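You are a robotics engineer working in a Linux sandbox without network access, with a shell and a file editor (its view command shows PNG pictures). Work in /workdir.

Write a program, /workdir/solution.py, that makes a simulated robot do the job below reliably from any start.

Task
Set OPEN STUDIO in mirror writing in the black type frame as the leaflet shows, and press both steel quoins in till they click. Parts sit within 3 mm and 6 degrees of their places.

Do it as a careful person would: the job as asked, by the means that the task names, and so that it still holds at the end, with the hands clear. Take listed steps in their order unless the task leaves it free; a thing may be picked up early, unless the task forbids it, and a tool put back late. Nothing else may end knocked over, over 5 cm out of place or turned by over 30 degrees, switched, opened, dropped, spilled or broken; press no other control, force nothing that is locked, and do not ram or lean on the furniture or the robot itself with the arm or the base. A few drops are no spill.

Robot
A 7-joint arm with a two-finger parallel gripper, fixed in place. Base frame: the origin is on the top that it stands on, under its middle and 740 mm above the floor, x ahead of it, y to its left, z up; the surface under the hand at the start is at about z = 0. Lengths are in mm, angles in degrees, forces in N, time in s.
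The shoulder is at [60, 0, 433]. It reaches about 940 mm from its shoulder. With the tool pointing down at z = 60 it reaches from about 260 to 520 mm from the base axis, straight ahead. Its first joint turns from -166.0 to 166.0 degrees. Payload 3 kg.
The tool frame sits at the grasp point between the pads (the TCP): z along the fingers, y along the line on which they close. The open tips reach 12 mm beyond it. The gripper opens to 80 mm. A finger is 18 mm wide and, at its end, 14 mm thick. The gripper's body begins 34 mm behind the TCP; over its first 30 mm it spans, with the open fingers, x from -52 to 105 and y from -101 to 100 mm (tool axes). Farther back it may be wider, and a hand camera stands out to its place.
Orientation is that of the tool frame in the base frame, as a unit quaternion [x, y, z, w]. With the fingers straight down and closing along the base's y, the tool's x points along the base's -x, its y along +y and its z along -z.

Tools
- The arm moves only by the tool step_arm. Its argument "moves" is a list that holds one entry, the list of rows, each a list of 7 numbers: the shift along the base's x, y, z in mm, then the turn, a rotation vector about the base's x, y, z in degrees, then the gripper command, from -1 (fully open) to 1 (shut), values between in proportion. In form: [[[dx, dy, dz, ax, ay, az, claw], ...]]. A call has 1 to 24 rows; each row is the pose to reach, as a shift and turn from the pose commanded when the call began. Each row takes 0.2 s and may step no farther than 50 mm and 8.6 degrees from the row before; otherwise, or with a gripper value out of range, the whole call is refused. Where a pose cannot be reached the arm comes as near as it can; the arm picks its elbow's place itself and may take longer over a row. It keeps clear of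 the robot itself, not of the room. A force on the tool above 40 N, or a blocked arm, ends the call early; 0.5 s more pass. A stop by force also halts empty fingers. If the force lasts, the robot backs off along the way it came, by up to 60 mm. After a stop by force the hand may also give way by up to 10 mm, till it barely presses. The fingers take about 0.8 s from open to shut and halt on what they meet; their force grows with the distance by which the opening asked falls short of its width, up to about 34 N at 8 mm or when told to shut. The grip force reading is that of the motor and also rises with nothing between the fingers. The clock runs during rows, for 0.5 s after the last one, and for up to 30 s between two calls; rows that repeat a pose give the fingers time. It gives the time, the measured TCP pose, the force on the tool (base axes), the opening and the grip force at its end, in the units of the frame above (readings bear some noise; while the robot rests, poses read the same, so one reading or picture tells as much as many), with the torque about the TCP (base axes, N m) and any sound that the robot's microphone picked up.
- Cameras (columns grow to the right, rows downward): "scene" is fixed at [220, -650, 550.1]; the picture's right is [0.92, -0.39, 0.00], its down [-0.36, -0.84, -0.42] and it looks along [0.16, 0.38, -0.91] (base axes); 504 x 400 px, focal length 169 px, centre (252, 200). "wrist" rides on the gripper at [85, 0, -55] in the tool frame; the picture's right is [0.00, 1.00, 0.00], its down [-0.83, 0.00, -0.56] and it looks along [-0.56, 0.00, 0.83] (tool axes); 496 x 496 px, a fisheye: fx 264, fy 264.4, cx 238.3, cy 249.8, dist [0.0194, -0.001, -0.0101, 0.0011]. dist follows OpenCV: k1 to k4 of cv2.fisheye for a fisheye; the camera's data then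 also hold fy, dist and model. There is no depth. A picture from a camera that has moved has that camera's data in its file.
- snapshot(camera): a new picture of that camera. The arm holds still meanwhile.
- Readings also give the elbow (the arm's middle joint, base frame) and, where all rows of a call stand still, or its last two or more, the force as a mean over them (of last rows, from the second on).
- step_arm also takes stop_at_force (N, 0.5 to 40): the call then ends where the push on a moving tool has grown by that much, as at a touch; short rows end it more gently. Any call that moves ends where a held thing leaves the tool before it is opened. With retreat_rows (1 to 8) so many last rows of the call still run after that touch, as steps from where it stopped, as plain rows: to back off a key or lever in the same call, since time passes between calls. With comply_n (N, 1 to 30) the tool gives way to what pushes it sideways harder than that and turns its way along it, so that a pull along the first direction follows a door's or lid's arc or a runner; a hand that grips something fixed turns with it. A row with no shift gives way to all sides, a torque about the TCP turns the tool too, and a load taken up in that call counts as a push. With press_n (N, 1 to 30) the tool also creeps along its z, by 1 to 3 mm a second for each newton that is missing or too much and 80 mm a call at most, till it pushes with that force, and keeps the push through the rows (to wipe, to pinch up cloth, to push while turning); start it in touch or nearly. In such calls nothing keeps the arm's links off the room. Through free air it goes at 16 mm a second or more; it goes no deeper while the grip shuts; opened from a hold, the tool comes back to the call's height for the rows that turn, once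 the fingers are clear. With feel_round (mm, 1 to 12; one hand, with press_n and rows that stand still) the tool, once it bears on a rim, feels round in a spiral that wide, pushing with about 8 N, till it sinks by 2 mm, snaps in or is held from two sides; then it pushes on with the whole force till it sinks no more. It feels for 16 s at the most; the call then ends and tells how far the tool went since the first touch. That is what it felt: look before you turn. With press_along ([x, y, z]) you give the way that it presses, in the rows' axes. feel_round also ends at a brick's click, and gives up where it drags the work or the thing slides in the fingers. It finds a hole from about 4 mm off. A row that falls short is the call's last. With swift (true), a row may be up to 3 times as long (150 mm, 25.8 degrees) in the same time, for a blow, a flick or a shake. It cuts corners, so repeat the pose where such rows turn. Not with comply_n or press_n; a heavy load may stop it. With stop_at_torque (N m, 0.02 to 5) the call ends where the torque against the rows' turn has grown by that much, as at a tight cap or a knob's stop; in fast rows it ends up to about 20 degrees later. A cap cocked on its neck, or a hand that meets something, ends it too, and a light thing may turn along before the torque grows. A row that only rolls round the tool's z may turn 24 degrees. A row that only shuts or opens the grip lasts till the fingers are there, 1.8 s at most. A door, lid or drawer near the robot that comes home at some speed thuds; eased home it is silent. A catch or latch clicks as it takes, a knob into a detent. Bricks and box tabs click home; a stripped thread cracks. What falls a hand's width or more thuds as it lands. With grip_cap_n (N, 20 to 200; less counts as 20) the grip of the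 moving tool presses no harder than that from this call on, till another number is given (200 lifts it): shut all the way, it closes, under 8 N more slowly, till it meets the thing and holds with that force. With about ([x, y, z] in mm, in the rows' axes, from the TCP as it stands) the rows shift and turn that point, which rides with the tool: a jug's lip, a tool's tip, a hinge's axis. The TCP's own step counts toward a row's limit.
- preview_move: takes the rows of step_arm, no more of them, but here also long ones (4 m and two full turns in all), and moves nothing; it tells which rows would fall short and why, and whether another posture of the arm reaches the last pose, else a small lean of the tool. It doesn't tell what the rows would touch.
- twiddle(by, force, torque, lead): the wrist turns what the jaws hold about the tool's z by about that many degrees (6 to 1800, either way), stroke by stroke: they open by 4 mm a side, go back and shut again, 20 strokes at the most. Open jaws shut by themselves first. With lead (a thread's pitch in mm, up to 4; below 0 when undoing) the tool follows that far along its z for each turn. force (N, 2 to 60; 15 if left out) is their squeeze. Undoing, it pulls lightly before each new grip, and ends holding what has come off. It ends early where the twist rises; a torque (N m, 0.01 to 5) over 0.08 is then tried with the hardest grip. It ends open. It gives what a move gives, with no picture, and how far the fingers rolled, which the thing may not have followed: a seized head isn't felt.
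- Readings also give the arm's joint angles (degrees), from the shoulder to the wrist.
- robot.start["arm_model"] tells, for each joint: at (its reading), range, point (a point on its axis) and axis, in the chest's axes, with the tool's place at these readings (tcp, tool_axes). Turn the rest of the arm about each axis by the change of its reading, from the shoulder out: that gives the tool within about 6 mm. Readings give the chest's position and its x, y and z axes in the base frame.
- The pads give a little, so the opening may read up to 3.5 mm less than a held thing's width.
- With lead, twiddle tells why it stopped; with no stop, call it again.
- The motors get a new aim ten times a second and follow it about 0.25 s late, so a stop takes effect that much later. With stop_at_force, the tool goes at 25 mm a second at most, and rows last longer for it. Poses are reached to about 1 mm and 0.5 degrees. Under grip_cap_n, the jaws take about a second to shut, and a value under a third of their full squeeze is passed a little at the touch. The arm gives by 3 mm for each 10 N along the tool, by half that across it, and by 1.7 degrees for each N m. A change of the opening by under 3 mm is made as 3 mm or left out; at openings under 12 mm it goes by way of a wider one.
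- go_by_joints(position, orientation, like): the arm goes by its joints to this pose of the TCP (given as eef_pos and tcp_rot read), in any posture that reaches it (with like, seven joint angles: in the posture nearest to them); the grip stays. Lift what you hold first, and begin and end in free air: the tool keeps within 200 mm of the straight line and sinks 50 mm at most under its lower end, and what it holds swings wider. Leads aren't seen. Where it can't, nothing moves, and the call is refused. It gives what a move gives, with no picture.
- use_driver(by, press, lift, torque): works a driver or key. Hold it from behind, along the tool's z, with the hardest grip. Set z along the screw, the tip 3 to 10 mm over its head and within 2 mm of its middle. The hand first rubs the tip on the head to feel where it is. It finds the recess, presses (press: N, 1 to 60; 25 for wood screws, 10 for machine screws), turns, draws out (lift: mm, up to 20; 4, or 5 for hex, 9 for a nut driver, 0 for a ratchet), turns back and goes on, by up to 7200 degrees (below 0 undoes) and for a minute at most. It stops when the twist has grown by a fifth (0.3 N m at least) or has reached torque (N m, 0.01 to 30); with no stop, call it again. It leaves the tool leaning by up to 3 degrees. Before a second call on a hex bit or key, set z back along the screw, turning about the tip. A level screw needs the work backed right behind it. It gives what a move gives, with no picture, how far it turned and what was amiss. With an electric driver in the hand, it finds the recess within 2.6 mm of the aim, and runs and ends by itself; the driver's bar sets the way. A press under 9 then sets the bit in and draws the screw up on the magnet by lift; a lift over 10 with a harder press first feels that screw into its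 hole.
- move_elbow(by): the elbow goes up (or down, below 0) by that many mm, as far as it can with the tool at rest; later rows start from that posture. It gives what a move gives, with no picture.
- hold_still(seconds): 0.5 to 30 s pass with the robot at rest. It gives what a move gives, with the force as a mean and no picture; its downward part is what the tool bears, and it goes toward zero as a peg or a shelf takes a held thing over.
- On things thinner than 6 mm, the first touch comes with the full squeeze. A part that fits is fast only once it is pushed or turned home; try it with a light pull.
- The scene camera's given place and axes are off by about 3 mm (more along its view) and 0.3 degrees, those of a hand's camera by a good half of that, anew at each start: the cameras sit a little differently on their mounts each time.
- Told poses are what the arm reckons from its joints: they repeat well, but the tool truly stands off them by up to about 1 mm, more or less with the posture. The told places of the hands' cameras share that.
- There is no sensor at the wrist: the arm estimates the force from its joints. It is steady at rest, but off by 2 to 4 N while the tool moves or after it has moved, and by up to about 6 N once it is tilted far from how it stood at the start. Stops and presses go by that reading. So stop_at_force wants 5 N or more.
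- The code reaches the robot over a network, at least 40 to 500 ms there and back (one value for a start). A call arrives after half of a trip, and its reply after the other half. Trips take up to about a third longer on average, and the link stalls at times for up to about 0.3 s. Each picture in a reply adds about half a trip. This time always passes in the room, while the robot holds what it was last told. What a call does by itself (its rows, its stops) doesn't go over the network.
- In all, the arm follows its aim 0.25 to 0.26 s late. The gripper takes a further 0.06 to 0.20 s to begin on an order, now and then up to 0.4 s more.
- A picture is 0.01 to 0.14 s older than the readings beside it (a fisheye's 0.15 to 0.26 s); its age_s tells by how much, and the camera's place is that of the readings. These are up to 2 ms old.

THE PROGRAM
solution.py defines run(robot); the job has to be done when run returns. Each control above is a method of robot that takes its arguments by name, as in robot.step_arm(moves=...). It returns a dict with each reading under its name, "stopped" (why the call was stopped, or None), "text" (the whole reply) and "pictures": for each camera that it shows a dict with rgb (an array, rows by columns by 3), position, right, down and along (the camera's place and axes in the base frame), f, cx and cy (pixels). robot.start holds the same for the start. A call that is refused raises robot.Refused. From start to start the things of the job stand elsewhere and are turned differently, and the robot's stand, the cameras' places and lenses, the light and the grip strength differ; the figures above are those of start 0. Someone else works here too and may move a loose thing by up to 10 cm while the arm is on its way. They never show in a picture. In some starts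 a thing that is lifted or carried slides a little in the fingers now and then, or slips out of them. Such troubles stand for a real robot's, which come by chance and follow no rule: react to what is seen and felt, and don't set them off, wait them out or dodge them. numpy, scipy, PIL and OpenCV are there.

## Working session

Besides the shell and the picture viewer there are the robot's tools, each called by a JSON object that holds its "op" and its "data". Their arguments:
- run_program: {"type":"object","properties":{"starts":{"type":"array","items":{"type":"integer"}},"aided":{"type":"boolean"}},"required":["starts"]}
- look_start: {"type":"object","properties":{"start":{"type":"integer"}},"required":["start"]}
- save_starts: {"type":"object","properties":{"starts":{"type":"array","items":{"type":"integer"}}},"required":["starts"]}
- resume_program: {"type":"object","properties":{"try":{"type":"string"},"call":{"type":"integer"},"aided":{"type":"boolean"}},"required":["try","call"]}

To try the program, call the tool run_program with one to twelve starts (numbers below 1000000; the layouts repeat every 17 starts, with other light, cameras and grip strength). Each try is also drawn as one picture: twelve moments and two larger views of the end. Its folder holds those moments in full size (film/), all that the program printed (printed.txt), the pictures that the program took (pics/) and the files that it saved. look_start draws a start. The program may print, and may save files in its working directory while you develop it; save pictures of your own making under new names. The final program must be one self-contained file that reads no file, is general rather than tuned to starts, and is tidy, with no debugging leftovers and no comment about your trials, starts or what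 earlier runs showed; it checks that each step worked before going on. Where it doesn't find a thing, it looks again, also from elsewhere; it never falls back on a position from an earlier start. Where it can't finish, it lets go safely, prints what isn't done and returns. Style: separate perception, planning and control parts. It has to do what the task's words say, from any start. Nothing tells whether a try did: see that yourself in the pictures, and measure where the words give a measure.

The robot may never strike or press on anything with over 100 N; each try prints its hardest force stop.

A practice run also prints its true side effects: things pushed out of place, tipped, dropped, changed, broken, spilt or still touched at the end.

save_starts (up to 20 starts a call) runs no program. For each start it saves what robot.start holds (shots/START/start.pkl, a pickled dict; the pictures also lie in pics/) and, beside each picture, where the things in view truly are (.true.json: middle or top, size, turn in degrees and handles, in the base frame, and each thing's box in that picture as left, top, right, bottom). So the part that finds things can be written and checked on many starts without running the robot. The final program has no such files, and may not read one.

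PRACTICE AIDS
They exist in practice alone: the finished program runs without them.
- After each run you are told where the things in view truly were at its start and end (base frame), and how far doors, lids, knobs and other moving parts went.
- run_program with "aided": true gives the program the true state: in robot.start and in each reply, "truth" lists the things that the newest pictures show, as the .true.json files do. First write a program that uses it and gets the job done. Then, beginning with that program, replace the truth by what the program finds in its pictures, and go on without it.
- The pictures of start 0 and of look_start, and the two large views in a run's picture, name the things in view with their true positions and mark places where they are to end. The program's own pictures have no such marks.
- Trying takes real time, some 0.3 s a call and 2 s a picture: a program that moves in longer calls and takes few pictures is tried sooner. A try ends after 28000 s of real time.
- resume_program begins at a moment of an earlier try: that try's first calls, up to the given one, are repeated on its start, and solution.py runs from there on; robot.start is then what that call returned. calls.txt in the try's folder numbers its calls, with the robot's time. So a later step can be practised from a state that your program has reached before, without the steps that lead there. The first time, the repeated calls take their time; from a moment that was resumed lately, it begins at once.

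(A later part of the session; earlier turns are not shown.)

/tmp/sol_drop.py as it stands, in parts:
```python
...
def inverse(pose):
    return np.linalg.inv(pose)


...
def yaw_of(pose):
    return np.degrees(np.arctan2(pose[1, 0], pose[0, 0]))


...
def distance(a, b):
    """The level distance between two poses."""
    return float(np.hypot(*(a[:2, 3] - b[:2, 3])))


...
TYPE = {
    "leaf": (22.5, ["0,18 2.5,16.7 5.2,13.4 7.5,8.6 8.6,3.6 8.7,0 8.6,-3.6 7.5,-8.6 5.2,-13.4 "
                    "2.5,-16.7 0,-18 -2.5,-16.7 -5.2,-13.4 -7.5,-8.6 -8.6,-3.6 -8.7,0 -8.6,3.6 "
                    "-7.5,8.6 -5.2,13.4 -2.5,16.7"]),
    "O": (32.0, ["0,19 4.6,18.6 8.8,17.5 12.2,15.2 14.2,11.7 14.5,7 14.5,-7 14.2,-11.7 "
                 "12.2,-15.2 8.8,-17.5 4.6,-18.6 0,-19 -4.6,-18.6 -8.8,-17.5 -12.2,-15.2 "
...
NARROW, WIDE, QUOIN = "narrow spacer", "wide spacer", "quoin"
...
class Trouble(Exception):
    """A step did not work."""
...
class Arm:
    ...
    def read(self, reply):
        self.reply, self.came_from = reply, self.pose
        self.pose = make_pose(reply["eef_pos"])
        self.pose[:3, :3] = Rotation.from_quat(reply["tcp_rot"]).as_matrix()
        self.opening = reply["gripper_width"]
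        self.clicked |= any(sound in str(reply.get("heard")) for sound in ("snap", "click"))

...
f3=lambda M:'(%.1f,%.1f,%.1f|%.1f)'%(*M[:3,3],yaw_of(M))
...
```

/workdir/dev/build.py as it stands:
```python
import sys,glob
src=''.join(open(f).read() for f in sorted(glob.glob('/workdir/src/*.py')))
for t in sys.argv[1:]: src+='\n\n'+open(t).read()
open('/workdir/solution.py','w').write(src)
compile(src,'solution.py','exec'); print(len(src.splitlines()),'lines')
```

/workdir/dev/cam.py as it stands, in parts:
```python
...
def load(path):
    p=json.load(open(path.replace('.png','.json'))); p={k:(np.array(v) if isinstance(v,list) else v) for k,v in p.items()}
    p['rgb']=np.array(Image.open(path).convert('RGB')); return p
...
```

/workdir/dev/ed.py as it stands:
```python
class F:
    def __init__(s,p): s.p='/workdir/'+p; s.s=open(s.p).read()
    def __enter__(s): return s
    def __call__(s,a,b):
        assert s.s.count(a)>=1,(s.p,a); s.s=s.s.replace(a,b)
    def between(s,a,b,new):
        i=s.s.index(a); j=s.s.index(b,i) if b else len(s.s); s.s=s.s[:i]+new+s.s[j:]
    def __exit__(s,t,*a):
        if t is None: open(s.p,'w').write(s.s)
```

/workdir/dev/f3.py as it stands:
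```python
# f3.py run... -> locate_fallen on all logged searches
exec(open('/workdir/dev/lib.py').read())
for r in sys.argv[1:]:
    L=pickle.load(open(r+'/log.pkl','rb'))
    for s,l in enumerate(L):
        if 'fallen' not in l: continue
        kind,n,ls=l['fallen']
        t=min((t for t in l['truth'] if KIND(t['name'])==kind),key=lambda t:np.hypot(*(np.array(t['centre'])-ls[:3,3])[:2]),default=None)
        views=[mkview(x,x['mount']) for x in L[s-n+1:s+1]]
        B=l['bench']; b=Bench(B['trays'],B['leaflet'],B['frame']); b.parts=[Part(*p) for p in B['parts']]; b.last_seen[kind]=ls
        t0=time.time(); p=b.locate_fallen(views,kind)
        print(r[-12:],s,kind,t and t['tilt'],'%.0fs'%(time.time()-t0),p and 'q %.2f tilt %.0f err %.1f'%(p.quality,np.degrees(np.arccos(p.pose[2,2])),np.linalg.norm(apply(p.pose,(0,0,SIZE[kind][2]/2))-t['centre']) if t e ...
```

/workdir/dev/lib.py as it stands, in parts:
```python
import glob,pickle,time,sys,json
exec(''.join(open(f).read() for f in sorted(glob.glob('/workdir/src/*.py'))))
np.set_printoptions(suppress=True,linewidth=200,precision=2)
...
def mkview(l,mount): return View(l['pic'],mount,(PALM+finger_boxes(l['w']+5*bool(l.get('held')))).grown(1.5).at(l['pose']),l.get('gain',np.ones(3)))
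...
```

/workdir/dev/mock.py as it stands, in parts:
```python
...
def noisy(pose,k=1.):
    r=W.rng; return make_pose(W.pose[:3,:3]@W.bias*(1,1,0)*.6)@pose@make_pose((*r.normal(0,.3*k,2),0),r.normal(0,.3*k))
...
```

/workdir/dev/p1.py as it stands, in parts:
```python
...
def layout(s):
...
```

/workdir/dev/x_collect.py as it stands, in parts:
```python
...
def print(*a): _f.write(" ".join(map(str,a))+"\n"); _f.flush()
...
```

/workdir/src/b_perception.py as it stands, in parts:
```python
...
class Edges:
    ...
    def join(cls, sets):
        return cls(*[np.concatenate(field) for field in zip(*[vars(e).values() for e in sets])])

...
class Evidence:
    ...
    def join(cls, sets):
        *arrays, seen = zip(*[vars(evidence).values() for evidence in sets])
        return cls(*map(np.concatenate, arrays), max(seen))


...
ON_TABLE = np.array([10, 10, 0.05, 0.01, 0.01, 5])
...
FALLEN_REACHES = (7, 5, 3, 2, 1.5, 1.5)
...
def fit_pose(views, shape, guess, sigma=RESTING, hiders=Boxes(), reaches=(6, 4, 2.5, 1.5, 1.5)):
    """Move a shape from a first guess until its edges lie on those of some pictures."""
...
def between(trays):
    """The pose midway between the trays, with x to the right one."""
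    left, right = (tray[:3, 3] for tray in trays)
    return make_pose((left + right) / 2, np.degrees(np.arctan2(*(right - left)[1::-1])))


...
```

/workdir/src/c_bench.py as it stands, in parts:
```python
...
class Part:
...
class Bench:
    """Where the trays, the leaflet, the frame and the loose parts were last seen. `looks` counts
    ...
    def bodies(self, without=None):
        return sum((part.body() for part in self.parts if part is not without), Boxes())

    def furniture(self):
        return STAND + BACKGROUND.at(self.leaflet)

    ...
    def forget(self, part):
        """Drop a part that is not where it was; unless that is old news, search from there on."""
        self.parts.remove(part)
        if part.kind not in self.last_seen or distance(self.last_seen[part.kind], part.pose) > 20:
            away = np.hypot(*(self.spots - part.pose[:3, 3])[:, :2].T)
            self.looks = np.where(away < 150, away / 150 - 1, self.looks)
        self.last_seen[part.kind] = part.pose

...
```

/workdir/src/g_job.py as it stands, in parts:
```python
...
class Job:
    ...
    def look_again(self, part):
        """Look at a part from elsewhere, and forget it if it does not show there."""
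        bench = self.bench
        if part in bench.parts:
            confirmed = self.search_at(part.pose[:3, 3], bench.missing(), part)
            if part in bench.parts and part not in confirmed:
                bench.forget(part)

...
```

```bash
cd /workdir; cat > /tmp/e5.py <<'EOF'
exec(open('/workdir/dev/ed.py').read())
with F('src/e_planning.py') as f:
    f("range(-45, 61, 5)","range(-45, 91, 5)")
    f('''    """Grips that take a part which lies askew and can stand it upright again, the best first."""''',
      '''    """Grips that take a part which lies askew; first those that can well stand it upright."""''')
    f('''    cannot lean that far, the part is left on an edge, from which it topples onto its foot."""''',
      '''    cannot lean that far, the part is left on an edge, from which it topples onto its foot, or
    else back onto its side, but in the open."""''')
with F('src/c_bench.py') as f:
    f('''    def judge(self, view''','''    def track_trays(self, view):
        """Refit those of the trays that a view shows well."""
        hiders = self.furniture() + self.bodies()
        for index, tray in enumerate(self.trays):
            fit = fit_pose([view], tray_shape, tray, ON_TABLE, hiders, (16, *TRAY_REACHES))
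            if fit.support > 0.6 and fit.seen > 0.5:
                self.trays[index] = fit.pose

    def judge(self, view''')
with F('src/b_perception.py') as f:
    f("FALLEN_REACHES = (7, 5, 3, 2, 1.5, 1.5)\n","# How far to search for its edges, round by round, in pixels.\nTRAY_REACHES, FALLEN_REACHES = (10, 6, 4, 2.5, 1.5), (7, 5, 3, 2, 1.5, 1.5)\n")
with F('src/g_job.py') as f:
    f('''[fit_pose([view], tray_shape, tray, ON_TABLE, reaches=(10, 6, 4, 2.5, 1.5))''','''[fit_pose([view], tray_shape, tray, ON_TABLE, reaches=TRAY_REACHES)''')
    f('''            return []
        confirmed = self.bench.review''','''            return []
        self.bench.track_trays(view)
        confirmed = self.bench.review''')
    f('''                self.look_again(part)
                raise Trouble(f"the {part.kind} part cannot be reached")''','''                bench.forget(part)
                raise Trouble(f"the {part.kind} part cannot be reached")''')
EOF
python3 /tmp/e5.py
cat > /tmp/q.py <<'EOF'
exec(open('/workdir/dev/lib.py').read())
for r in sys.argv[1:]:
    L=pickle.load(open(r+'/log.pkl','rb')); out=[]
    for s,l in enumerate(L):
        if l['tag']!='visit/search_at' or s>100: continue
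        B=l['bench']; b=Bench(list(B['trays']),B['leaflet'],B['frame']); b.parts=[Part(*p) for p in B['parts']]
        v=mkview(l,l['mount']); hid=b.furniture()+b.bodies()
        for i,t in enumerate(b.trays):
            f=fit_pose([v],tray_shape,t,ON_TABLE,hid,(16,*TRAY_REACHES)); e=inverse(t)@f.pose
            if f.seen>.5 and (f.support>.5): out.append('%d:%d s%.2f %.0f,%.0f|%.0f'%(s,i,f.support,e[0,3],e[1,3],yaw_of(e)))
    print(r,'; '.join(out[:12]+out[-3:]))
EOF
OMP_NUM_THREADS=1 python3 /tmp/q.py runs/028_start222 runs/026_start20[0-5]
```

```text
runs/028_start222 10:0 s0.85 -3,0|-0; 11:0 s0.74 -3,-1|0; 12:1 s0.75 1,3|0; 13:1 s0.72 1,2|0; 94:0 s0.97 -18,-2|-3; 95:0 s0.67 -18,-1|-3; 96:0 s0.67 -18,-1|-3; 97:0 s0.68 -18,-1|-3; 98:0 s0.67 -18,-1|-3; 99:0 s0.67 -18,-1|-3; 100:0 s0.67 -18,-1|-3; 98:0 s0.67 -18,-1|-3; 99:0 s0.67 -18,-1|-3; 100:0 s0.67 -18,-1|-3
runs/026_start200 5:0 s0.92 -4,1|0; 6:0 s0.88 -3,-2|0; 7:1 s0.75 1,2|-0; 8:1 s0.93 1,-1|0; 10:0 s0.73 -11,-0|0; 74:1 s0.75 -2,-0|1; 84:0 s0.94 -1,2|-0; 10:0 s0.73 -11,-0|0; 74:1 s0.75 -2,-0|1; 84:0 s0.94 -1,2|-0
runs/026_start201 5:0 s0.95 0,2|-0; 6:0 s0.90 2,0|-0; 7:1 s0.92 0,2|0; 8:0 s0.82 -2,1|0; 8:1 s0.67 3,-1|0; 70:0 s1.00 3,2|-0; 86:0 s0.94 2,2|-0; 87:0 s0.74 2,3|-0; 98:0 s0.94 3,2|-0; 86:0 s0.94 2,2|-0; 87:0 s0.74 2,3|-0; 98:0 s0.94 3,2|-0
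runs/026_start202 5:0 s0.92 -2,-2|0; 6:0 s0.95 -0,-3|-0; 7:1 s0.76 1,-2|-0; 8:1 s0.83 2,-3|0; 9:0 s0.62 -3,-2|0; 10:1 s0.73 -0,-1|-0; 11:0 s0.92 -1,-2|0; 12:1 s0.61 3,-2|-0; 14:1 s0.87 2,-0|0; 16:0 s0.69 -2,-2|-0; 82:1 s0.83 -1,-3|-0; 84:0 s0.96 -0,-3|-0; 88:1 s0.99 0,-3|0; 89:1 s0.97 1,-3|0; 91:1 s0.72 3,-1|0
runs/026_start203 6:0 s0.77 -4,-1|-0; 7:0 s0.96 -4,-1|-0; 8:1 s0.85 2,-1|0; 9:1 s0.94 1,-3|-0; 10:0 s0.93 -4,-1|-0; 11:0 s0.98 -4,-2|-0; 12:1 s0.95 3,-3|-0; 13:0 s0.95 -4,-2|-0; 96:1 s0.78 2,-1|0; 12:1 s0.95 3,-3|-0; 13:0 s0.95 -4,-2|-0; 96:1 s0.78 2,-1|0
runs/026_start204 5:0 s0.97 -4,2|0; 6:0 s0.93 -3,-1|0; 7:1 s0.52 -2,1|0; 8:1 s0.77 -0,-1|0; 10:0 s0.69 -5,-0|-0; 11:0 s0.67 44,2|0; 11:1 s0.73 -1,1|-1; 12:0 s0.76 -5,-1|0; 13:1 s0.91 -1,1|-0; 11:1 s0.73 -1,1|-1; 12:0 s0.76 -5,-1|0; 13:1 s0.91 -1,1|-0
runs/026_start205 5:0 s0.93 -2,3|-0; 6:0 s0.92 -2,1|0; 7:1 s0.76 1,-0|-0; 8:1 s0.74 1,0|0; 9:0 s0.98 -3,1|-0; 10:0 s0.96 -4,2|-0; 46:1 s0.98 2,2|-0; 82:0 s0.99 -1,2|-0; 10:0 s0.96 -4,2|-0; 46:1 s0.98 2,2|-0; 82:0 s0.99 -1,2|-0
```

```bash
cd /workdir; sed -i "s/if 'fallen' not in l: continue/if 'fallen' not in l or s>int(os.environ.get('MAXS',999)): continue/; s/^for r in sys.argv/import os\nfor r in sys.argv/" dev/f3.py; export MAXS=106; (OMP_NUM_THREADS=1 python3 dev/f3.py runs/028_start222 runs/028_start223 runs/028_start227 > /tmp/a1 &  OMP_NUM_THREADS=1 python3 dev/f3.py runs/028_start221 runs/028_start228 runs/028_start230 > /tmp/a2; wait); cat /tmp/a1 /tmp/a2
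```

```text
028_start222 18 leaf 90 14s q 0.84 tilt 90 err 1.5
028_start222 32 P 35 19s q 0.76 tilt 35 err 1.6
028_start222 36 P 90 19s q 0.42 tilt 90 err 11.3
028_start222 40 P 90 19s q 0.76 tilt 90 err 1.3
028_start222 73 T 24 19s q 0.87 tilt 24 err 1.9
028_start222 83 U 90 19s q 0.84 tilt 89 err 1.1
028_start223 21 P 22 18s q 0.83 tilt 23 err 0.7
028_start223 31 E 37 17s q 0.82 tilt 37 err 1.4
028_start223 41 N 19 19s q 0.75 tilt 19 err 1.3
028_start223 52 N 19 18s q 0.73 tilt 19 err 1.4
028_start223 62 leaf 90 12s q 0.72 tilt 90 err 1.4
028_start223 66 leaf 90 12s q 0.76 tilt 91 err 1.5
028_start223 74 leaf 0 14s q 0.71 tilt 0 err 1.8
028_start223 79 leaf 0 14s q 0.74 tilt 1 err 1.1
028_start223 88 narrow spacer 89 30s q 0.59 tilt 22 err 1.4
028_start223 99 narrow spacer 89 32s q 0.45 tilt 35 err 3.4
028_start227 20 leaf 29 14s q 0.85 tilt 30 err 1.4
028_start227 52 narrow spacer 2 28s q 0.77 tilt 3 err 1.3
028_start227 62 S 5 18s q 0.79 tilt 5 err 0.8
028_start227 95 wide spacer 13 31s q 0.86 tilt 13 err 1.7
028_start227 106 wide spacer 13 34s q 0.64 tilt 13 err 2.1
028_start221 22 O 90 16s q 0.79 tilt 90 err 0.7
028_start221 32 P 90 19s q 0.78 tilt 90 err 0.4
028_start221 42 E 90 18s q 0.74 tilt 89 err 0.6
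028_start221 53 N 90 21s q 0.72 tilt 90 err 0.7
028_start221 64 N 90 21s q 0.65 tilt 90 err 0.9
028_start221 72 N 90 19s q 0.73 tilt 90 err 0.6
028_start221 79 N 90 20s q 0.46 tilt 90 err 0.8
028_start221 85 N 90 20s q 0.68 tilt 90 err 0.7
028_start228 36 N 0 19s q 0.64 tilt 0 err 0.7
028_start228 45 N 0 18s q 0.67 tilt 1 err 0.7
028_start228 56 N 0 19s q 0.66 tilt 0 err 0.9
028_start228 70 narrow spacer 7 33s q 0.81 tilt 7 err 0.6
028_start228 80 S 90 19s q 0.78 tilt 89 err 1.1
028_start228 92 T 90 18s q 0.77 tilt 90 err 0.6
028_start228 102 U 159 19s None
028_start230 14 leaf 35 13s q 0.80 tilt 36 err 1.3
028_start230 30 P 90 16s q 0.81 tilt 89 err 0.9
028_start230 64 U 24 17s q 0.74 tilt 24 err 1.5
028_start230 80 I 90 12s q 0.77 tilt 90 err 1.0
028_start230 89 N 0 19s q 0.66 tilt 0 err 1.1
028_start230 94 O 9 15s q 0.85 tilt 9 err 0.9
028_start230 104 wide spacer 5 33s q 0.77 tilt 5 err 0.8
```

```bash
cd /workdir; cat > /tmp/e6.py <<'EOF'
exec(open('/workdir/dev/ed.py').read())
with F('src/c_bench.py') as f:
    f('"""Refit those of the trays that a view shows well."""','"""Take a new pose for a tray that a view clearly shows to have moved."""')
    f("if fit.support > 0.6 and fit.seen > 0.5:","if fit.support > 0.85 and fit.seen > 0.5 and distance(fit.pose, tray) > 7:")
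    f("part.quality > 0.4), default=None","part.quality > 0.5), default=None")
with F('src/g_job.py') as f:
    f('''                bench.forget(part)
                raise Trouble(f"the {part.kind} part cannot be reached")''','''                self.look_again(part)
                if part in bench.parts:   # it may lie askew, which a closer look will show
                    bench.forget(part)
                raise Trouble(f"the {part.kind} part cannot be reached")''')
EOF
python3 /tmp/e6.py; awk 'length>100{print FILENAME": "FNR}' src/*.py; cat dev/mk.sh; wc -l dev/mock.py; cat dev/mock.py
```

```text
#!/bin/bash
# mk.sh first last [wild]: both cores, print only the noteworthy
export OMP_NUM_THREADS=1; m=$(( ($1+$2)/2 ))
timeout 560 python3 /workdir/dev/mock.py $1 $m $3 > /tmp/m1.txt 2>&1 &
timeout 560 python3 /workdir/dev/mock.py $((m+1)) $2 $3 > /tmp/m2.txt 2>&1; wait
cat /tmp/m1.txt /tmp/m2.txt > /tmp/m.txt; grep -v " OK$" /tmp/m.txt | cut -c1-240 | head -12; echo "$(grep -c ' OK' /tmp/m.txt) ok of $(grep -c '^[0-9]* L' /tmp/m.txt)"
145 dev/mock.py
# offline kinematic mock: python3 dev/mock.py FIRST LAST [wild] ; V=1 for a trace
exec(open('/workdir/dev/p1.py').read().split("if __name__")[0])
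import os,traceback
V=os.environ.get('V'); LENS=dict(f=264,fy=264.4,cx=238.3,cy=249.8,dist=[0.0194,-0.001,-0.0101,0.0011],model='fisheye',rgb=np.zeros((496,496,3),np.uint8))
CAM=np.eye(4); CAM[:3,:3]=np.column_stack([(0,1,0),unit(np.array([-.83,0,-.56])),unit(np.array([-.56,0,.83]))]); CAM[:3,3]=CAMERA_OFFSET
def say(*a):
    if V: print(W.calls,*a)
def free_spot(B,p,r,rng,turn=180):
    for _ in range(200):
        d=rng.uniform(20,r); a=rng.uniform(0,6.3); xy=p.pose[:2,3]+d*np.array([np.cos(a),np.sin(a)])
        q=make_pose((*xy,B.floor((*xy,0))),yaw_of(p.pose)+rng.uniform(-turn,turn)); b=solid(p.kind).at(raised(q,.5))
        if (not b.grown((6,6,0)).overlaps(B.obstacles(without=p)).any() and not b.grown((25,25,80)).overlaps(B.furniture()).any() and not B.in_frame(q[:3,3])
            and np.hypot(*(xy-(60,0)))<800): return q
class World:
    class Refused(Exception): pass
    def __init__(s,seed,wild):
        s.rng=rng=np.random.default_rng(seed); s.B=B=layout(seed%17); s.calls=0; s.events=[]; s.held=None; s.w=80.; s.locked=set()
        B.leaflet=B.leaflet@make_pose((rng.uniform(-5,5),rng.uniform(-2,4),0))
        if wild:
            for _ in range(300):
                f=make_pose(apply(between(B.trays),(rng.uniform(-45,45),rng.uniform(-70,50),0)),rng.uniform(0,360)); b=FRAME_BODY.at(raised(f,.5))
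                if not b.grown((6,6,0)).overlaps(TRAY_BODY.at(B.trays)+B.bodies()+B.furniture()).any(): B.frame=f; break
            for p in rng.choice([p for p in B.parts if p.kind in TYPE],2,replace=False):
                q=free_spot(B,p,100,rng); p.pose=p.pose if q is None else q
        c=between(B.trays)[:2,3]; s.pose=tool_pose((*c,200),bearing_of(tool_pose((*c,200)))+45); s.aim=s.pose
        s.bias=rng.normal(0,.7,3)*(1,1,.3); s.mover=rng.integers(0,25); s.slip=rng.random()<.4
        s.start=s.reply(None)
    def reply(s,stopped,**k): return dict(stopped=stopped,eef_pos=s.pose[:3,3].copy(),tcp_rot=Rotation.from_matrix(s.pose[:3,:3]).as_quat(),gripper_width=s.w,elbow=SHOULDER,**{'joint angles':np.zeros(7)},**k)
    def preview_move(s,moves): s.calls+=1; return {}
    def move_elbow(s,by): return s.reply(None)
    def snapshot(s,camera):
        s.calls+=1; c=s.pose@CAM
        return {'pictures':{'wrist':dict(LENS,position=c[:3,3],right=c[:3,0],down=c[:3,1],along=c[:3,2])}}
    def settle(s,p):
        p.pose=make_pose((*p.pose[:2,3],s.B.floor(p.pose[:3,3])),yaw_of(p.pose))
    def claw(s,w):
        B=s.B
        if s.held and w>s.w+1: s.settle(s.held); s.held=None
        if not s.held and w<s.w:
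            gap=Boxes.spanning((-9,9,-s.w/2,s.w/2,-6,12)).at(s.pose)
            hit=[p for p in B.parts if gap.overlaps(p.body()).any()]
            if len(hit)>1: s.events.append('two in grip')
            if hit:
                p=hit[0]; y=s.pose[:3,1]; ax=int(abs(y@p.pose[:3,1])>abs(y@p.pose[:3,0])); a=p.pose[:3,ax]*np.sign(p.pose[:3,ax]@y)
                if w<SIZE[p.kind][ax]:
                    p.pose=p.pose@make_pose(yaw=np.degrees(np.arcsin(np.cross(a,y)[2]))); p.pose[:3,3]+=y*(y@(s.pose[:3,3]-p.pose[:3,3]))
                    s.held=p; s.rel=inverse(s.pose)@p.pose; s.w=SIZE[p.kind][ax]-.4; say('grasp',p.kind,f3(p.pose),'ax',ax,'lean %.0f'%np.degrees(np.arccos(min(1,-s.pose[2,2]))),'z %.0f'%s.pose[2,3],'twist %.0f'%twist_of(s.pose))
        if not s.held: s.w=w
    def step_arm(s,moves,stop_at_force=None):
        s.calls+=1; B=s.B; rng=s.rng; R=np.array(moves[0]); assert len(R)<=24
        d=np.diff(np.vstack([np.zeros(7),R]),axis=0); assert np.linalg.norm(d[:,:3],axis=1).max()<=50,'step'
        rr=Rotation.from_rotvec(np.vstack([np.zeros(3),R[:,3:6]]),degrees=True); assert np.degrees((rr[1:]*rr[:-1].inv()).magnitude()).max()<=8.6,'turn'
        s.claw(40*(1-R[0,6])); P=[]; last=s.pose; stick=rng.uniform(-.6,.6,3)*(abs(R[-1,:3]).max()>.01)
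        for r in R:
            g=np.eye(4); g[:3,:3]=turned(r[3:6])[:3,:3]@s.aim[:3,:3]; g[:3,3]=s.aim[:3,3]+r[:3]
            n=int(np.linalg.norm(g[:3,3]-last[:3,3])/(.4 if stop_at_force or abs(d[:,:3]).max()<4 else 6))+1
            for t in np.arange(1,n+1)/n:
                q=g.copy(); q[:3,3]=last[:3,3]*(1-t)+g[:3,3]*t; P.append(q)
            last=g
        P=np.array(P); way=P[-1,:3,3]-s.pose[:3,3]; level=abs(way[2])<.5*np.hypot(*way[:2])
        if not s.held and np.linalg.norm(way)>100:
            s.mover-=1
            if s.mover==0:
                p=min((p for p in B.parts),key=lambda p:distance(p.pose,P[-1])); q=None if B.in_frame(p.pose[:3,3]) else free_spot(B,p,100,rng,40)
                if q is not None: p.pose=q; say('MOVED',p.kind)
        if s.held and s.slip and np.linalg.norm(way)>30 and way[2]>-5 and rng.random()<.04:
            s.rel=inverse(s.pose)@raised(s.pose@s.rel,-rng.uniform(3,9)); say('SLIDE')
        pushed=None
        if s.w<1 and level and stop_at_force:
            c=[p for p in B.parts if finger_boxes(0).at(P).overlaps(p.body()).any()]; pushed=min(c,key=lambda p:abs((inverse(B.frame)@p.pose)[0,3]-(inverse(B.frame)@s.pose)[0,3]),default=None)
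        body=(PALM+CAMERA_BODY+finger_boxes(s.w)).grown(-.5)
        if s.held: body=body+solid(s.held.kind).grown((-.7,-.7,-.2)).at(s.rel)
        O=STAND+BACKGROUND.at(B.leaflet)+TABLE+TRAY_BODY.at(B.trays)+FRAME_BODY.at(B.frame)+sum((p.body() for p in B.parts if p is not s.held and p is not pushed),Boxes())
        H=body.at(P).overlaps(O).reshape(len(P),-1); H&=~body.at(s.pose).overlaps(O); hit=H.any(1); stopped=None; extra={}
        end=P[-1]
        if hit.any() and abs(R[:,:6]).max()>.01:
            i=np.argmax(hit); k=np.argmax(H[i]); q=min((p for p in B.parts),key=lambda p:distance(p.pose,s.pose))
            if q.kind==QUOIN and s.w<1 and way[2]<-15 and distance(q.pose,s.pose)<5:
                if rng.random()<.8 and q not in s.locked: s.locked.add(q); extra['heard']='snap'
            elif not stop_at_force and k<len(body.half)-bool(s.held): s.events.append('hit %d@%d'%(k,s.calls))
            elif not stop_at_force and level: s.events.append('load hit@%d'%s.calls); say('LOADHIT',f3(s.pose),f3(P[i]),f3(P[-1]),f3(P[i]@s.rel),np.nonzero(O.overlaps(body.at(P[i]))))
            elif k<5: s.events.append('palm touch@%d'%s.calls)
            if stop_at_force or way[2]<0: stopped='force'; end=P[i-1] if i else s.pose; say('stop',k)
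        if pushed:
            F=inverse(B.frame); home=min((pl for pl in lay_out() if pl.kind==pushed.kind),key=lambda pl:abs(pl.home[0,3]-(F@pushed.pose)[0,3]))
            for _ in range(300):
                if not finger_boxes(0).at(end).overlaps(pushed.body()).any() or (F@pushed.pose)[1,3]>=home.home[1,3]: break
                q=F@pushed.pose; pushed.pose=B.frame@make_pose((q[0,3],q[1,3]+.25,BED),180*round(yaw_of(q)/180))
        if pushed: say('pushed',pushed.kind,f3(inverse(B.frame)@pushed.pose),'tool',f3(inverse(B.frame)@end),stopped)
        s.aim=end; s.pose=make_pose(0*stick if stopped else stick*(1,1,.5))@end
        if s.held: s.held.pose=s.pose@s.rel
        return s.reply(stopped,**extra)
def noisy(pose,k=1.):
    r=W.rng; return make_pose(W.pose[:3,:3]@W.bias*(1,1,0)*.6)@pose@make_pose((*r.normal(0,.3*k,2),0),r.normal(0,.3*k))
def _judge(b,view,kind,guess,hiders,span):
    for p in W.B.parts:
        e=inverse(guess)@p.pose; per=180 if kind in REVERSIBLE else 360
        if p.kind==kind and p is not W.held and (abs(e[:2,3])<np.array(span[:2])+2).all() and abs(wrap(yaw_of(e),per))<12 and abs(e[2,3])<4:
            q=noisy(guess@make_pose((*e[:2,3],0),wrap(yaw_of(e),per)),(.3 if kind in SPACERS else 1)*(4 if W.rng.random()<.01 else 1)); return Part(kind,q,.85),Fit(q,.9,.9,1)
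    return Part(kind,guess,0.),Fit(guess,.2,.2,1)
Bench.judge=_judge
def guess_parts(view,kinds,hiders):
    for p in W.B.parts:
        if p.kind in kinds and distance(p.pose,view.pose)<min(1.4*view.eye[2],230)-30:
            t=p.pose[:3,3]+(0,0,min(SIZE[p.kind][2],21.5))
            if view.shows(t[None],hiders)[0]: yield p.kind,make_pose(view.eye+(t-view.eye)*(25-view.eye[2])/(t[2]-view.eye[2]),yaw_of(p.pose))
def fit_held(view,kind,guess,closing):
    t=W.held.pose; t=t@make_pose(yaw=180) if abs(wrap(yaw_of(t)-yaw_of(guess)))>90 else t
    return Fit(make_pose(W.pose[:3,:3]@W.bias*(1,1,0)*.4)@noisy(t,.4),.9,.9,1)
def _track(b,view): b.move_frame(noisy(W.B.frame,.5)); return True
Bench.track_frame=_track
def _survey(j):
    B=W.B; j.bench=Bench(B.trays,noisy(B.leaflet,.5)@make_pose((0,W.rng.normal(0,.7),0)),noisy(B.frame)); j.bench.parts=[Part(p.kind,noisy(p.pose,1.5),.8) for p in B.parts]; W.job=j
Job.survey=_survey
_ti=Trouble.__init__
def _tinit(t,*a): _ti(t,*a); W.troubles.append(a[0]); say('TROUBLE',*a)
Trouble.__init__=_tinit
if V:
    for n in ('put_aside','push_home','press_in','land','find'):
        def mk(n,f):
            def g(j,*a):
                r=f(j,*a); say(n,[getattr(x,'kind',x) for x in a][:1],r); return r
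            return g
        setattr(Job,n,mk(n,getattr(Job,n)))
STEPS_PER_PLACE=12
if __name__=='__main__':
  import io,contextlib
  for seed in range(int(sys.argv[1]),int(sys.argv[2])+1):
    W=World(seed,len(sys.argv)>3); W.troubles=[]; t0=time.time(); out=io.StringIO()
    try:
        with contextlib.redirect_stdout(sys.stdout if V else out): run(W)
    except Exception: out.write('CRASH '+traceback.format_exc()[-160:].replace('\n','|'))
    bad=[pl.kind for pl in lay_out() if not any(p.kind==pl.kind and np.hypot(*misplacement(W.B,p,pl)[0][:2])<3.2 for p in W.B.parts)]
    o=out.getvalue().strip().split('\nNot done')[0]
    print(seed,'L%d'%(seed%17),'%.0fs'%(time.time()-t0),W.calls,'OK' if o.startswith('OPEN') and not bad else 'FAIL '+o[:600]+str(bad[:2]),*W.events[:4],*['%s x%d;'%(k.replace('the ','').replace(' part',''),n) for k,n in Counter(W.troubles).most_common(3) if n>1 or 'had been' not in k],flush=True)
    if os.environ.get('D') and W.job.open_places():
        j=W.job; B=j.bench; pl=j.open_places()[0]; p=part_for(B,pl,j.places); F=inverse(B.frame)
        print('place',pl.kind,f3(pl.home),'part',f3(p.pose),f3(F@p.pose),'frame',f3(B.frame),'setbacks',usable_setbacks(B,p,pl),'landing grips',len(landing_grips(B,p,pl)))
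        print([q.kind[:2]+f3(F@q.pose) for q in B.parts if B.in_frame(q.pose[:3,3])])
        O=B.obstacles(without=p)
        for g in [g for g in grips(p.kind,True) if not g.drag and g.opening-g.width>10 and g.hold[2,2]<-.99]:
            for sb in pl.setbacks[::2]:
                t=B.frame@pl.home@make_pose((0,-sb,pl.drops[0]))@g.hold; h=hand_boxes(g.width+RELEASE,0).at(column(t,CARRY))
                print(' z%.0f sb%d tw%.0f'%(g.hold[2,3],sb,twist_of(t)),in_reach(t),sorted(set(np.nonzero(h.overlaps(O))[0]%11)),np.nonzero(O.overlaps(h))[0],end=';')
        print()
```

```bash
cd /workdir; python3 - <<'EOF'
exec(open('/workdir/dev/ed.py').read())
with F('dev/mock.py') as f:
    f("Bench.track_frame=_track\n",'''Bench.track_frame=_track
Bench.track_trays=lambda b,v:None
def _fallen(b,views,kind):
    for p in W.B.parts:
        if p.kind==kind and distance(p.pose,b.last_seen[kind])<56 and all(distance(p.pose,q.pose)>8 for q in b.parts): return Part(kind,noisy(p.pose),.8)
Bench.locate_fallen=_fallen
''')
EOF
bash dev/mk.sh 0 33 wild
```

```text
13 L13 12s 495 OK quoin cannot be reached x1;
15 L15 15s 538 FAIL Stopped: the I part could not be set: None.['I', 'O'] leaf met something in frame x1; I could not be set: None x1;
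20 L3 6s 280 FAIL Stopped: the E part could not be set: None.['E', 'N'] E could not be set: None x1;
32 L15 7s 391 FAIL Stopped: the S part could not be set: None.['S', 'T'] S could not be set: None x1;
31 ok of 34
```

```bash
cd /workdir; export OMP_NUM_THREADS=1; V=1 python3 dev/mock.py 20 20 wild | tail -32 | cut -c1-130; V=1 python3 dev/mock.py 32 32 wild | tail -24 | cut -c1-130
```

```text
160 grasp E (389.1,114.1,5.3|-87.7) ax 1 lean 0 z 21 twist -28
164 stop 11
167 put_aside ['E'] None
174 grasp E (388.6,112.7,5.3|-88.4) ax 1 lean 0 z 21 twist -28
178 stop 11
181 put_aside ['E'] None
188 grasp E (388.7,112.9,5.3|-88.2) ax 1 lean 0 z 21 twist -28
192 stop 11
195 put_aside ['E'] None
202 grasp E (389.1,114.3,5.3|-88.2) ax 1 lean 0 z 21 twist -28
206 stop 11
209 put_aside ['E'] None
216 grasp E (388.0,113.4,5.3|-87.8) ax 1 lean 0 z 21 twist -28
220 stop 11
223 put_aside ['E'] None
230 grasp E (388.8,113.1,5.3|-87.7) ax 1 lean 0 z 21 twist -28
231 SLIDE
234 stop 11
237 put_aside ['E'] None
244 grasp E (389.6,112.9,5.3|-87.9) ax 1 lean 0 z 21 twist -28
248 stop 11
251 put_aside ['E'] None
258 grasp E (388.8,113.0,5.3|-87.8) ax 1 lean 0 z 21 twist -28
259 SLIDE
262 stop 11
265 put_aside ['E'] None
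272 grasp E (388.6,113.1,5.3|-88.2) ax 1 lean 0 z 21 twist -28
279 put_aside ['E'] None
279 TROUBLE the E part could not be set: None
Stopped: the E part could not be set: None.
Not done: E, N, leaf, narrow spacer, S, T, U, D, I, O, wide spacer, quoin, quoin
20 L3 6s 280 FAIL ['E', 'N'] E could not be set: None x1;
292 put_aside ['S'] None
299 grasp S (256.3,115.9,5.3|-90.3) ax 0 lean 15 z 27 twist 70
303 stop 11
306 put_aside ['S'] None
313 grasp S (255.1,114.8,5.3|-90.2) ax 0 lean 15 z 27 twist 70
320 put_aside ['S'] None
327 grasp S (254.4,116.2,5.3|-90.2) ax 0 lean 15 z 28 twist 70
331 stop 11
334 put_aside ['S'] None
341 grasp S (255.8,115.6,5.3|-89.4) ax 0 lean 15 z 27 twist 69
345 stop 11
348 put_aside ['S'] None
355 grasp S (254.7,116.2,5.3|-90.3) ax 0 lean 15 z 27 twist 70
362 put_aside ['S'] None
369 grasp S (255.2,115.4,5.3|-89.9) ax 0 lean 15 z 27 twist 70
373 stop 11
376 put_aside ['S'] None
383 grasp S (256.2,114.9,5.3|-90.9) ax 0 lean 15 z 27 twist 70
387 stop 11
390 put_aside ['S'] None
390 TROUBLE the S part could not be set: None
Stopped: the S part could not be set: None.
Not done: S, T, U, D, I, O, wide spacer, quoin, quoin
32 L15 7s 391 FAIL ['S', 'T'] S could not be set: None x1;
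```

```bash
cd /workdir; export OMP_NUM_THREADS=1; sed -i "s#glob.glob('/workdir/src/\*.py')#glob.glob(__import__('os').environ.get('SRC','/workdir/src')+'/*.py')#" dev/lib.py; head -3 dev/p1.py; for s in 15 20 32; do SRC=/workdir/src_bak5 python3 dev/mock.py $s $s wild | cut -c1-200; done; for s in 20 32 15; do D=1 python3 dev/mock.py $s $s wild | cut -c1-900; done
```

```text
exec(open('/workdir/dev/lib.py').read())
def layout(s):
    T=[]
15 L15 15s 538 FAIL Stopped: the I part could not be set: None.['I', 'O'] leaf met something in frame x1; I could not be set: None x1;
20 L3 6s 280 FAIL Stopped: the E part could not be set: None.['E', 'N'] E could not be set: None x1;
32 L15 7s 391 FAIL Stopped: the S part could not be set: None.['S', 'T'] S could not be set: None x1;
20 L3 7s 280 FAIL Stopped: the E part could not be set: None.['E', 'N'] E could not be set: None x1;
place E (-11.1,47.8,3.0|0.0) part (389.0,114.4,5.3|-87.9) (115.7,148.3,5.3|-83.1) frame (261.2,-23.5,0.0|-4.9) setbacks [np.int64(19), np.int64(25), np.int64(31), np.int64(36)] landing grips 0
['le(68.8,47.8,3.0|-0.0)', 'O(41.5,47.8,3.0|-0.0)', 'P(12.4,47.8,3.0|0.0)']
 z16 sb19 tw52 True [np.int64(3)] [0]; z16 sb31 tw48 True [np.int64(3)] [0]; z16 sb19 tw-128 True [] []; z16 sb31 tw-132 True [] []; z20 sb19 tw52 True [np.int64(3)] [0]; z20 sb31 tw48 True [np.int64(3)] [0]; z20 sb19 tw-128 True [] []; z20 sb31 tw-132 True [] []; z24 sb19 tw52 True [np.int64(3)] [0]; z24 sb31 tw48 True [np.int64(3)] [0]; z24 sb19 tw-128 True [] []; z24 sb31 tw-132 True [] [];
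32 L15 7s 391 FAIL Stopped: the S part could not be set: None.['S', 'T'] S could not be set: None x1;
place S (66.2,-5.9,3.0|0.0) part (254.4,115.5,5.3|-89.9) (-143.2,-92.3,5.3|22.9) frame (284.0,-52.3,0.0|-112.8) setbacks [] landing grips 0
['le(68.8,47.7,3.0|0.0)', 'O(41.5,47.7,3.0|0.0)', 'P(12.5,47.7,3.0|0.0)', 'E(-11.1,47.8,3.0|0.0)', 'N(-38.6,47.8,3.0|0.0)', 'le(-67.8,47.8,3.0|0.0)', 'na(0.0,20.9,3.0|0.0)']
 z16 sb19 tw127 True [np.int64(0), np.int64(5)] [ 0  1 26]; z16 sb23 tw127 True [np.int64(0), np.int64(5)] [ 0  1  3 26]; z16 sb19 tw-53 True [np.int64(0), np.int64(8)] [ 0  1 26]; z16 sb23 tw-53 True [np.int64(0), np.int64(8)] [ 0  1  3 26]; z20 sb19 tw127 True [np.int64(0)] [0 1]; z20 sb23 tw127 True [np.int64(0)] [0 1 3]; z20 sb19 tw-53 True [np.int64(0)] [0 1]; z20 sb23 tw-53 True [np.int64(0)] [0 1 3]; z24 sb19 tw127 True [np.int64(0)] [0 1]; z24 sb23 tw127 True [np.int64(0)] [0 1 3]; z24 sb19 tw-53 True [np.int64(0)] [0 1]; z24 sb23 tw-53 True [np.int64(0)] [0 1 3];
15 L15 14s 538 FAIL Stopped: the I part could not be set: None.['I', 'O'] leaf met something in frame x1; I could not be set: None x1;
place I (-38.0,-5.9,3.0|0.0) part (255.3,144.5,5.3|59.8) (-114.1,153.6,5.3|79.8) frame (309.9,-38.9,0.0|-20.0) setbacks [np.int64(19), np.int64(21), np.int64(23)] landing grips 0
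['le(68.7,47.7,3.0|0.0)', 'O(41.5,47.7,3.0|0.0)', 'P(12.4,47.7,3.0|0.0)', 'E(-11.1,47.7,3.0|0.0)', 'N(-38.7,47.7,3.0|0.0)', 'le(-67.9,47.7,3.0|0.0)', 'S(66.2,-5.9,3.0|0.0)', 'T(40.5,-5.8,3.0|0.0)', 'U(14.0,-5.8,3.0|0.0)', 'D(-15.8,-5.8,3.0|-0.0)', 'na(0.0,20.9,3.0|0.0)']
 z16 sb19 tw52 True [] []; z16 sb23 tw51 True [np.int64(3)] [0]; z16 sb19 tw51 True [np.int64(8), np.int64(9)] [36]; z16 sb23 tw50 True [np.int64(8), np.int64(9)] [36]; z16 sb19 tw-128 True [] []; z16 sb23 tw-129 True [] []; z16 sb19 tw-129 True [np.int64(5), np.int64(6)] [36]; z16 sb23 tw-130 True [np.int64(5), np.int64(6)] [36]; z20 sb19 tw52 True [] []; z20 sb23 tw51 True [np.int64(3)] [0]; z20 sb19 tw51 True [np.int64(8)] [36]; z20 sb23 tw50 True [np.int64(8)] [36]; z20 sb19 tw-128 True [] []; z20 sb23 tw-129 True [] []; z20 sb19 tw-129 True [np.int64(5)] [36]; z20 sb23 tw-130 True [np.int64(5)] [36]; z24 sb19 tw52 True [] []; z24 sb23 tw51 True [np.int64(3)] [0]; z24 sb19 tw51 True [np.int64(8)] [36]; z24 sb23 tw50 True [np.int64(8)] [36]; z24 sb19 tw-128 True [] []; z24 sb23 tw-129 True [] []; z24 sb19 tw-129 True [np.int64(5)] [36]; z24 sb23 tw-130 True [np.int64(5)] [36];
```

```bash
cd /workdir; cat > /tmp/q.py <<'EOF'
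exec(open('/workdir/dev/p1.py').read().split("if __name__")[0])
for s in range(17):
    B=layout(s); m=between(B.trays); print(s,'mid',f3(m),'r %.0f'%np.hypot(*m[:2,3]),'frame',f3(B.frame),'rel',f3(inverse(m)@B.frame))
import re
print('moves of the frame seen in runs:')
for d in sorted(glob.glob('/workdir/runs/0[12]*')):
    try: L=pickle.load(open(d+'/log.pkl','rb'))
    except Exception: continue
    fr=[l['bench']['frame'] for l in L if l.get('bench')]
    if not fr: continue
    s=int(d.split('start')[-1]); B=layout(s%17); m=between(B.trays); e=inverse(m)@fr[-1]; e0=inverse(m)@B.frame
    if distance(e,e0)>12: print(d[-13:],s%17,f3(e0),'->',f3(e))
EOF
OMP_NUM_THREADS=1 python3 /tmp/q.py
```

```text
0 mid (319.0,-463.0,0.0|-90.4) r 562 frame (311.0,-456.0,0.0|-89.0) rel (-6.9,-8.1,0.0|1.4)
1 mid (463.3,318.2,0.0|0.7) r 562 frame (457.0,306.0,0.0|61.0) rel (-6.5,-12.1,0.0|60.3)
2 mid (466.2,318.6,0.0|-1.7) r 565 frame (449.0,274.0,0.0|97.0) rel (-15.9,-45.0,0.0|98.7)
3 mid (317.6,-63.8,0.0|-91.8) r 324 frame (355.0,-54.0,0.0|-92.0) rel (-11.0,37.1,0.0|-0.2)
4 mid (316.0,-463.0,0.0|-89.8) r 561 frame (338.0,-458.0,0.0|166.0) rel (-4.9,22.0,0.0|-104.2)
5 mid (318.2,-465.3,0.0|-89.3) r 564 frame (366.0,-448.0,0.0|-87.0) rel (-16.7,48.0,0.0|2.3)
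6 mid (467.6,320.9,0.0|-0.9) r 567 frame (473.0,308.0,0.0|-79.0) rel (5.6,-12.8,0.0|-78.1)
7 mid (463.0,316.0,0.0|0.2) r 561 frame (462.0,342.0,0.0|0.0) rel (-0.9,26.0,0.0|-0.2)
8 mid (319.8,-167.2,0.0|-90.6) r 361 frame (333.0,-152.0,0.0|-87.0) rel (-15.4,13.1,0.0|3.6)
9 mid (479.9,-32.9,0.0|-44.8) r 481 frame (451.0,-36.0,0.0|49.0) rel (-18.3,-22.6,0.0|93.8)
10 mid (463.0,316.0,0.0|0.2) r 561 frame (468.0,340.0,0.0|161.0) rel (5.1,24.0,0.0|160.8)
11 mid (267.9,179.1,0.0|-44.8) r 322 frame (274.0,198.0,0.0|60.0) rel (-9.0,17.7,0.0|104.8)
12 mid (478.0,-36.7,0.0|-47.4) r 479 frame (458.0,-45.0,0.0|35.0) rel (-7.4,-20.4,0.0|82.4)
13 mid (463.0,316.0,0.0|0.2) r 561 frame (448.0,335.0,0.0|84.0) rel (-14.9,19.1,0.0|83.8)
14 mid (103.9,550.9,0.0|45.2) r 561 frame (98.0,534.0,0.0|44.0) rel (-16.2,-7.7,0.0|-1.2)
15 mid (316.0,-63.0,0.0|-89.8) r 322 frame (330.0,-83.0,0.0|-88.0) rel (20.1,13.9,0.0|1.8)
16 mid (550.9,-103.9,0.0|-44.8) r 561 frame (525.0,-119.0,0.0|108.0) rel (-7.8,-29.0,0.0|152.8)
moves of the frame seen in runs:
/027_start222 1 (-6.5,-12.1,0.0|60.3) -> (-13.9,-42.9,0.1|60.3)
/028_start222 1 (-6.5,-12.1,0.0|60.3) -> (-13.9,-57.6,0.1|61.8)
```

```bash
cd /workdir; bash dev/mk.sh 0 33; cp -r src src_bak6; cat > dev/x_cfg.py <<'EOF'
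P_DROP=.9; NODROP=set(TYPE)|{NARROW}
EOF
python3 dev/build.py dev/hooks.py dev/x_drop.py dev/x_cfg.py
```

```text
6 L6 8s 477 OK quoin did not click x1;
34 ok of 34
2239 lines
```

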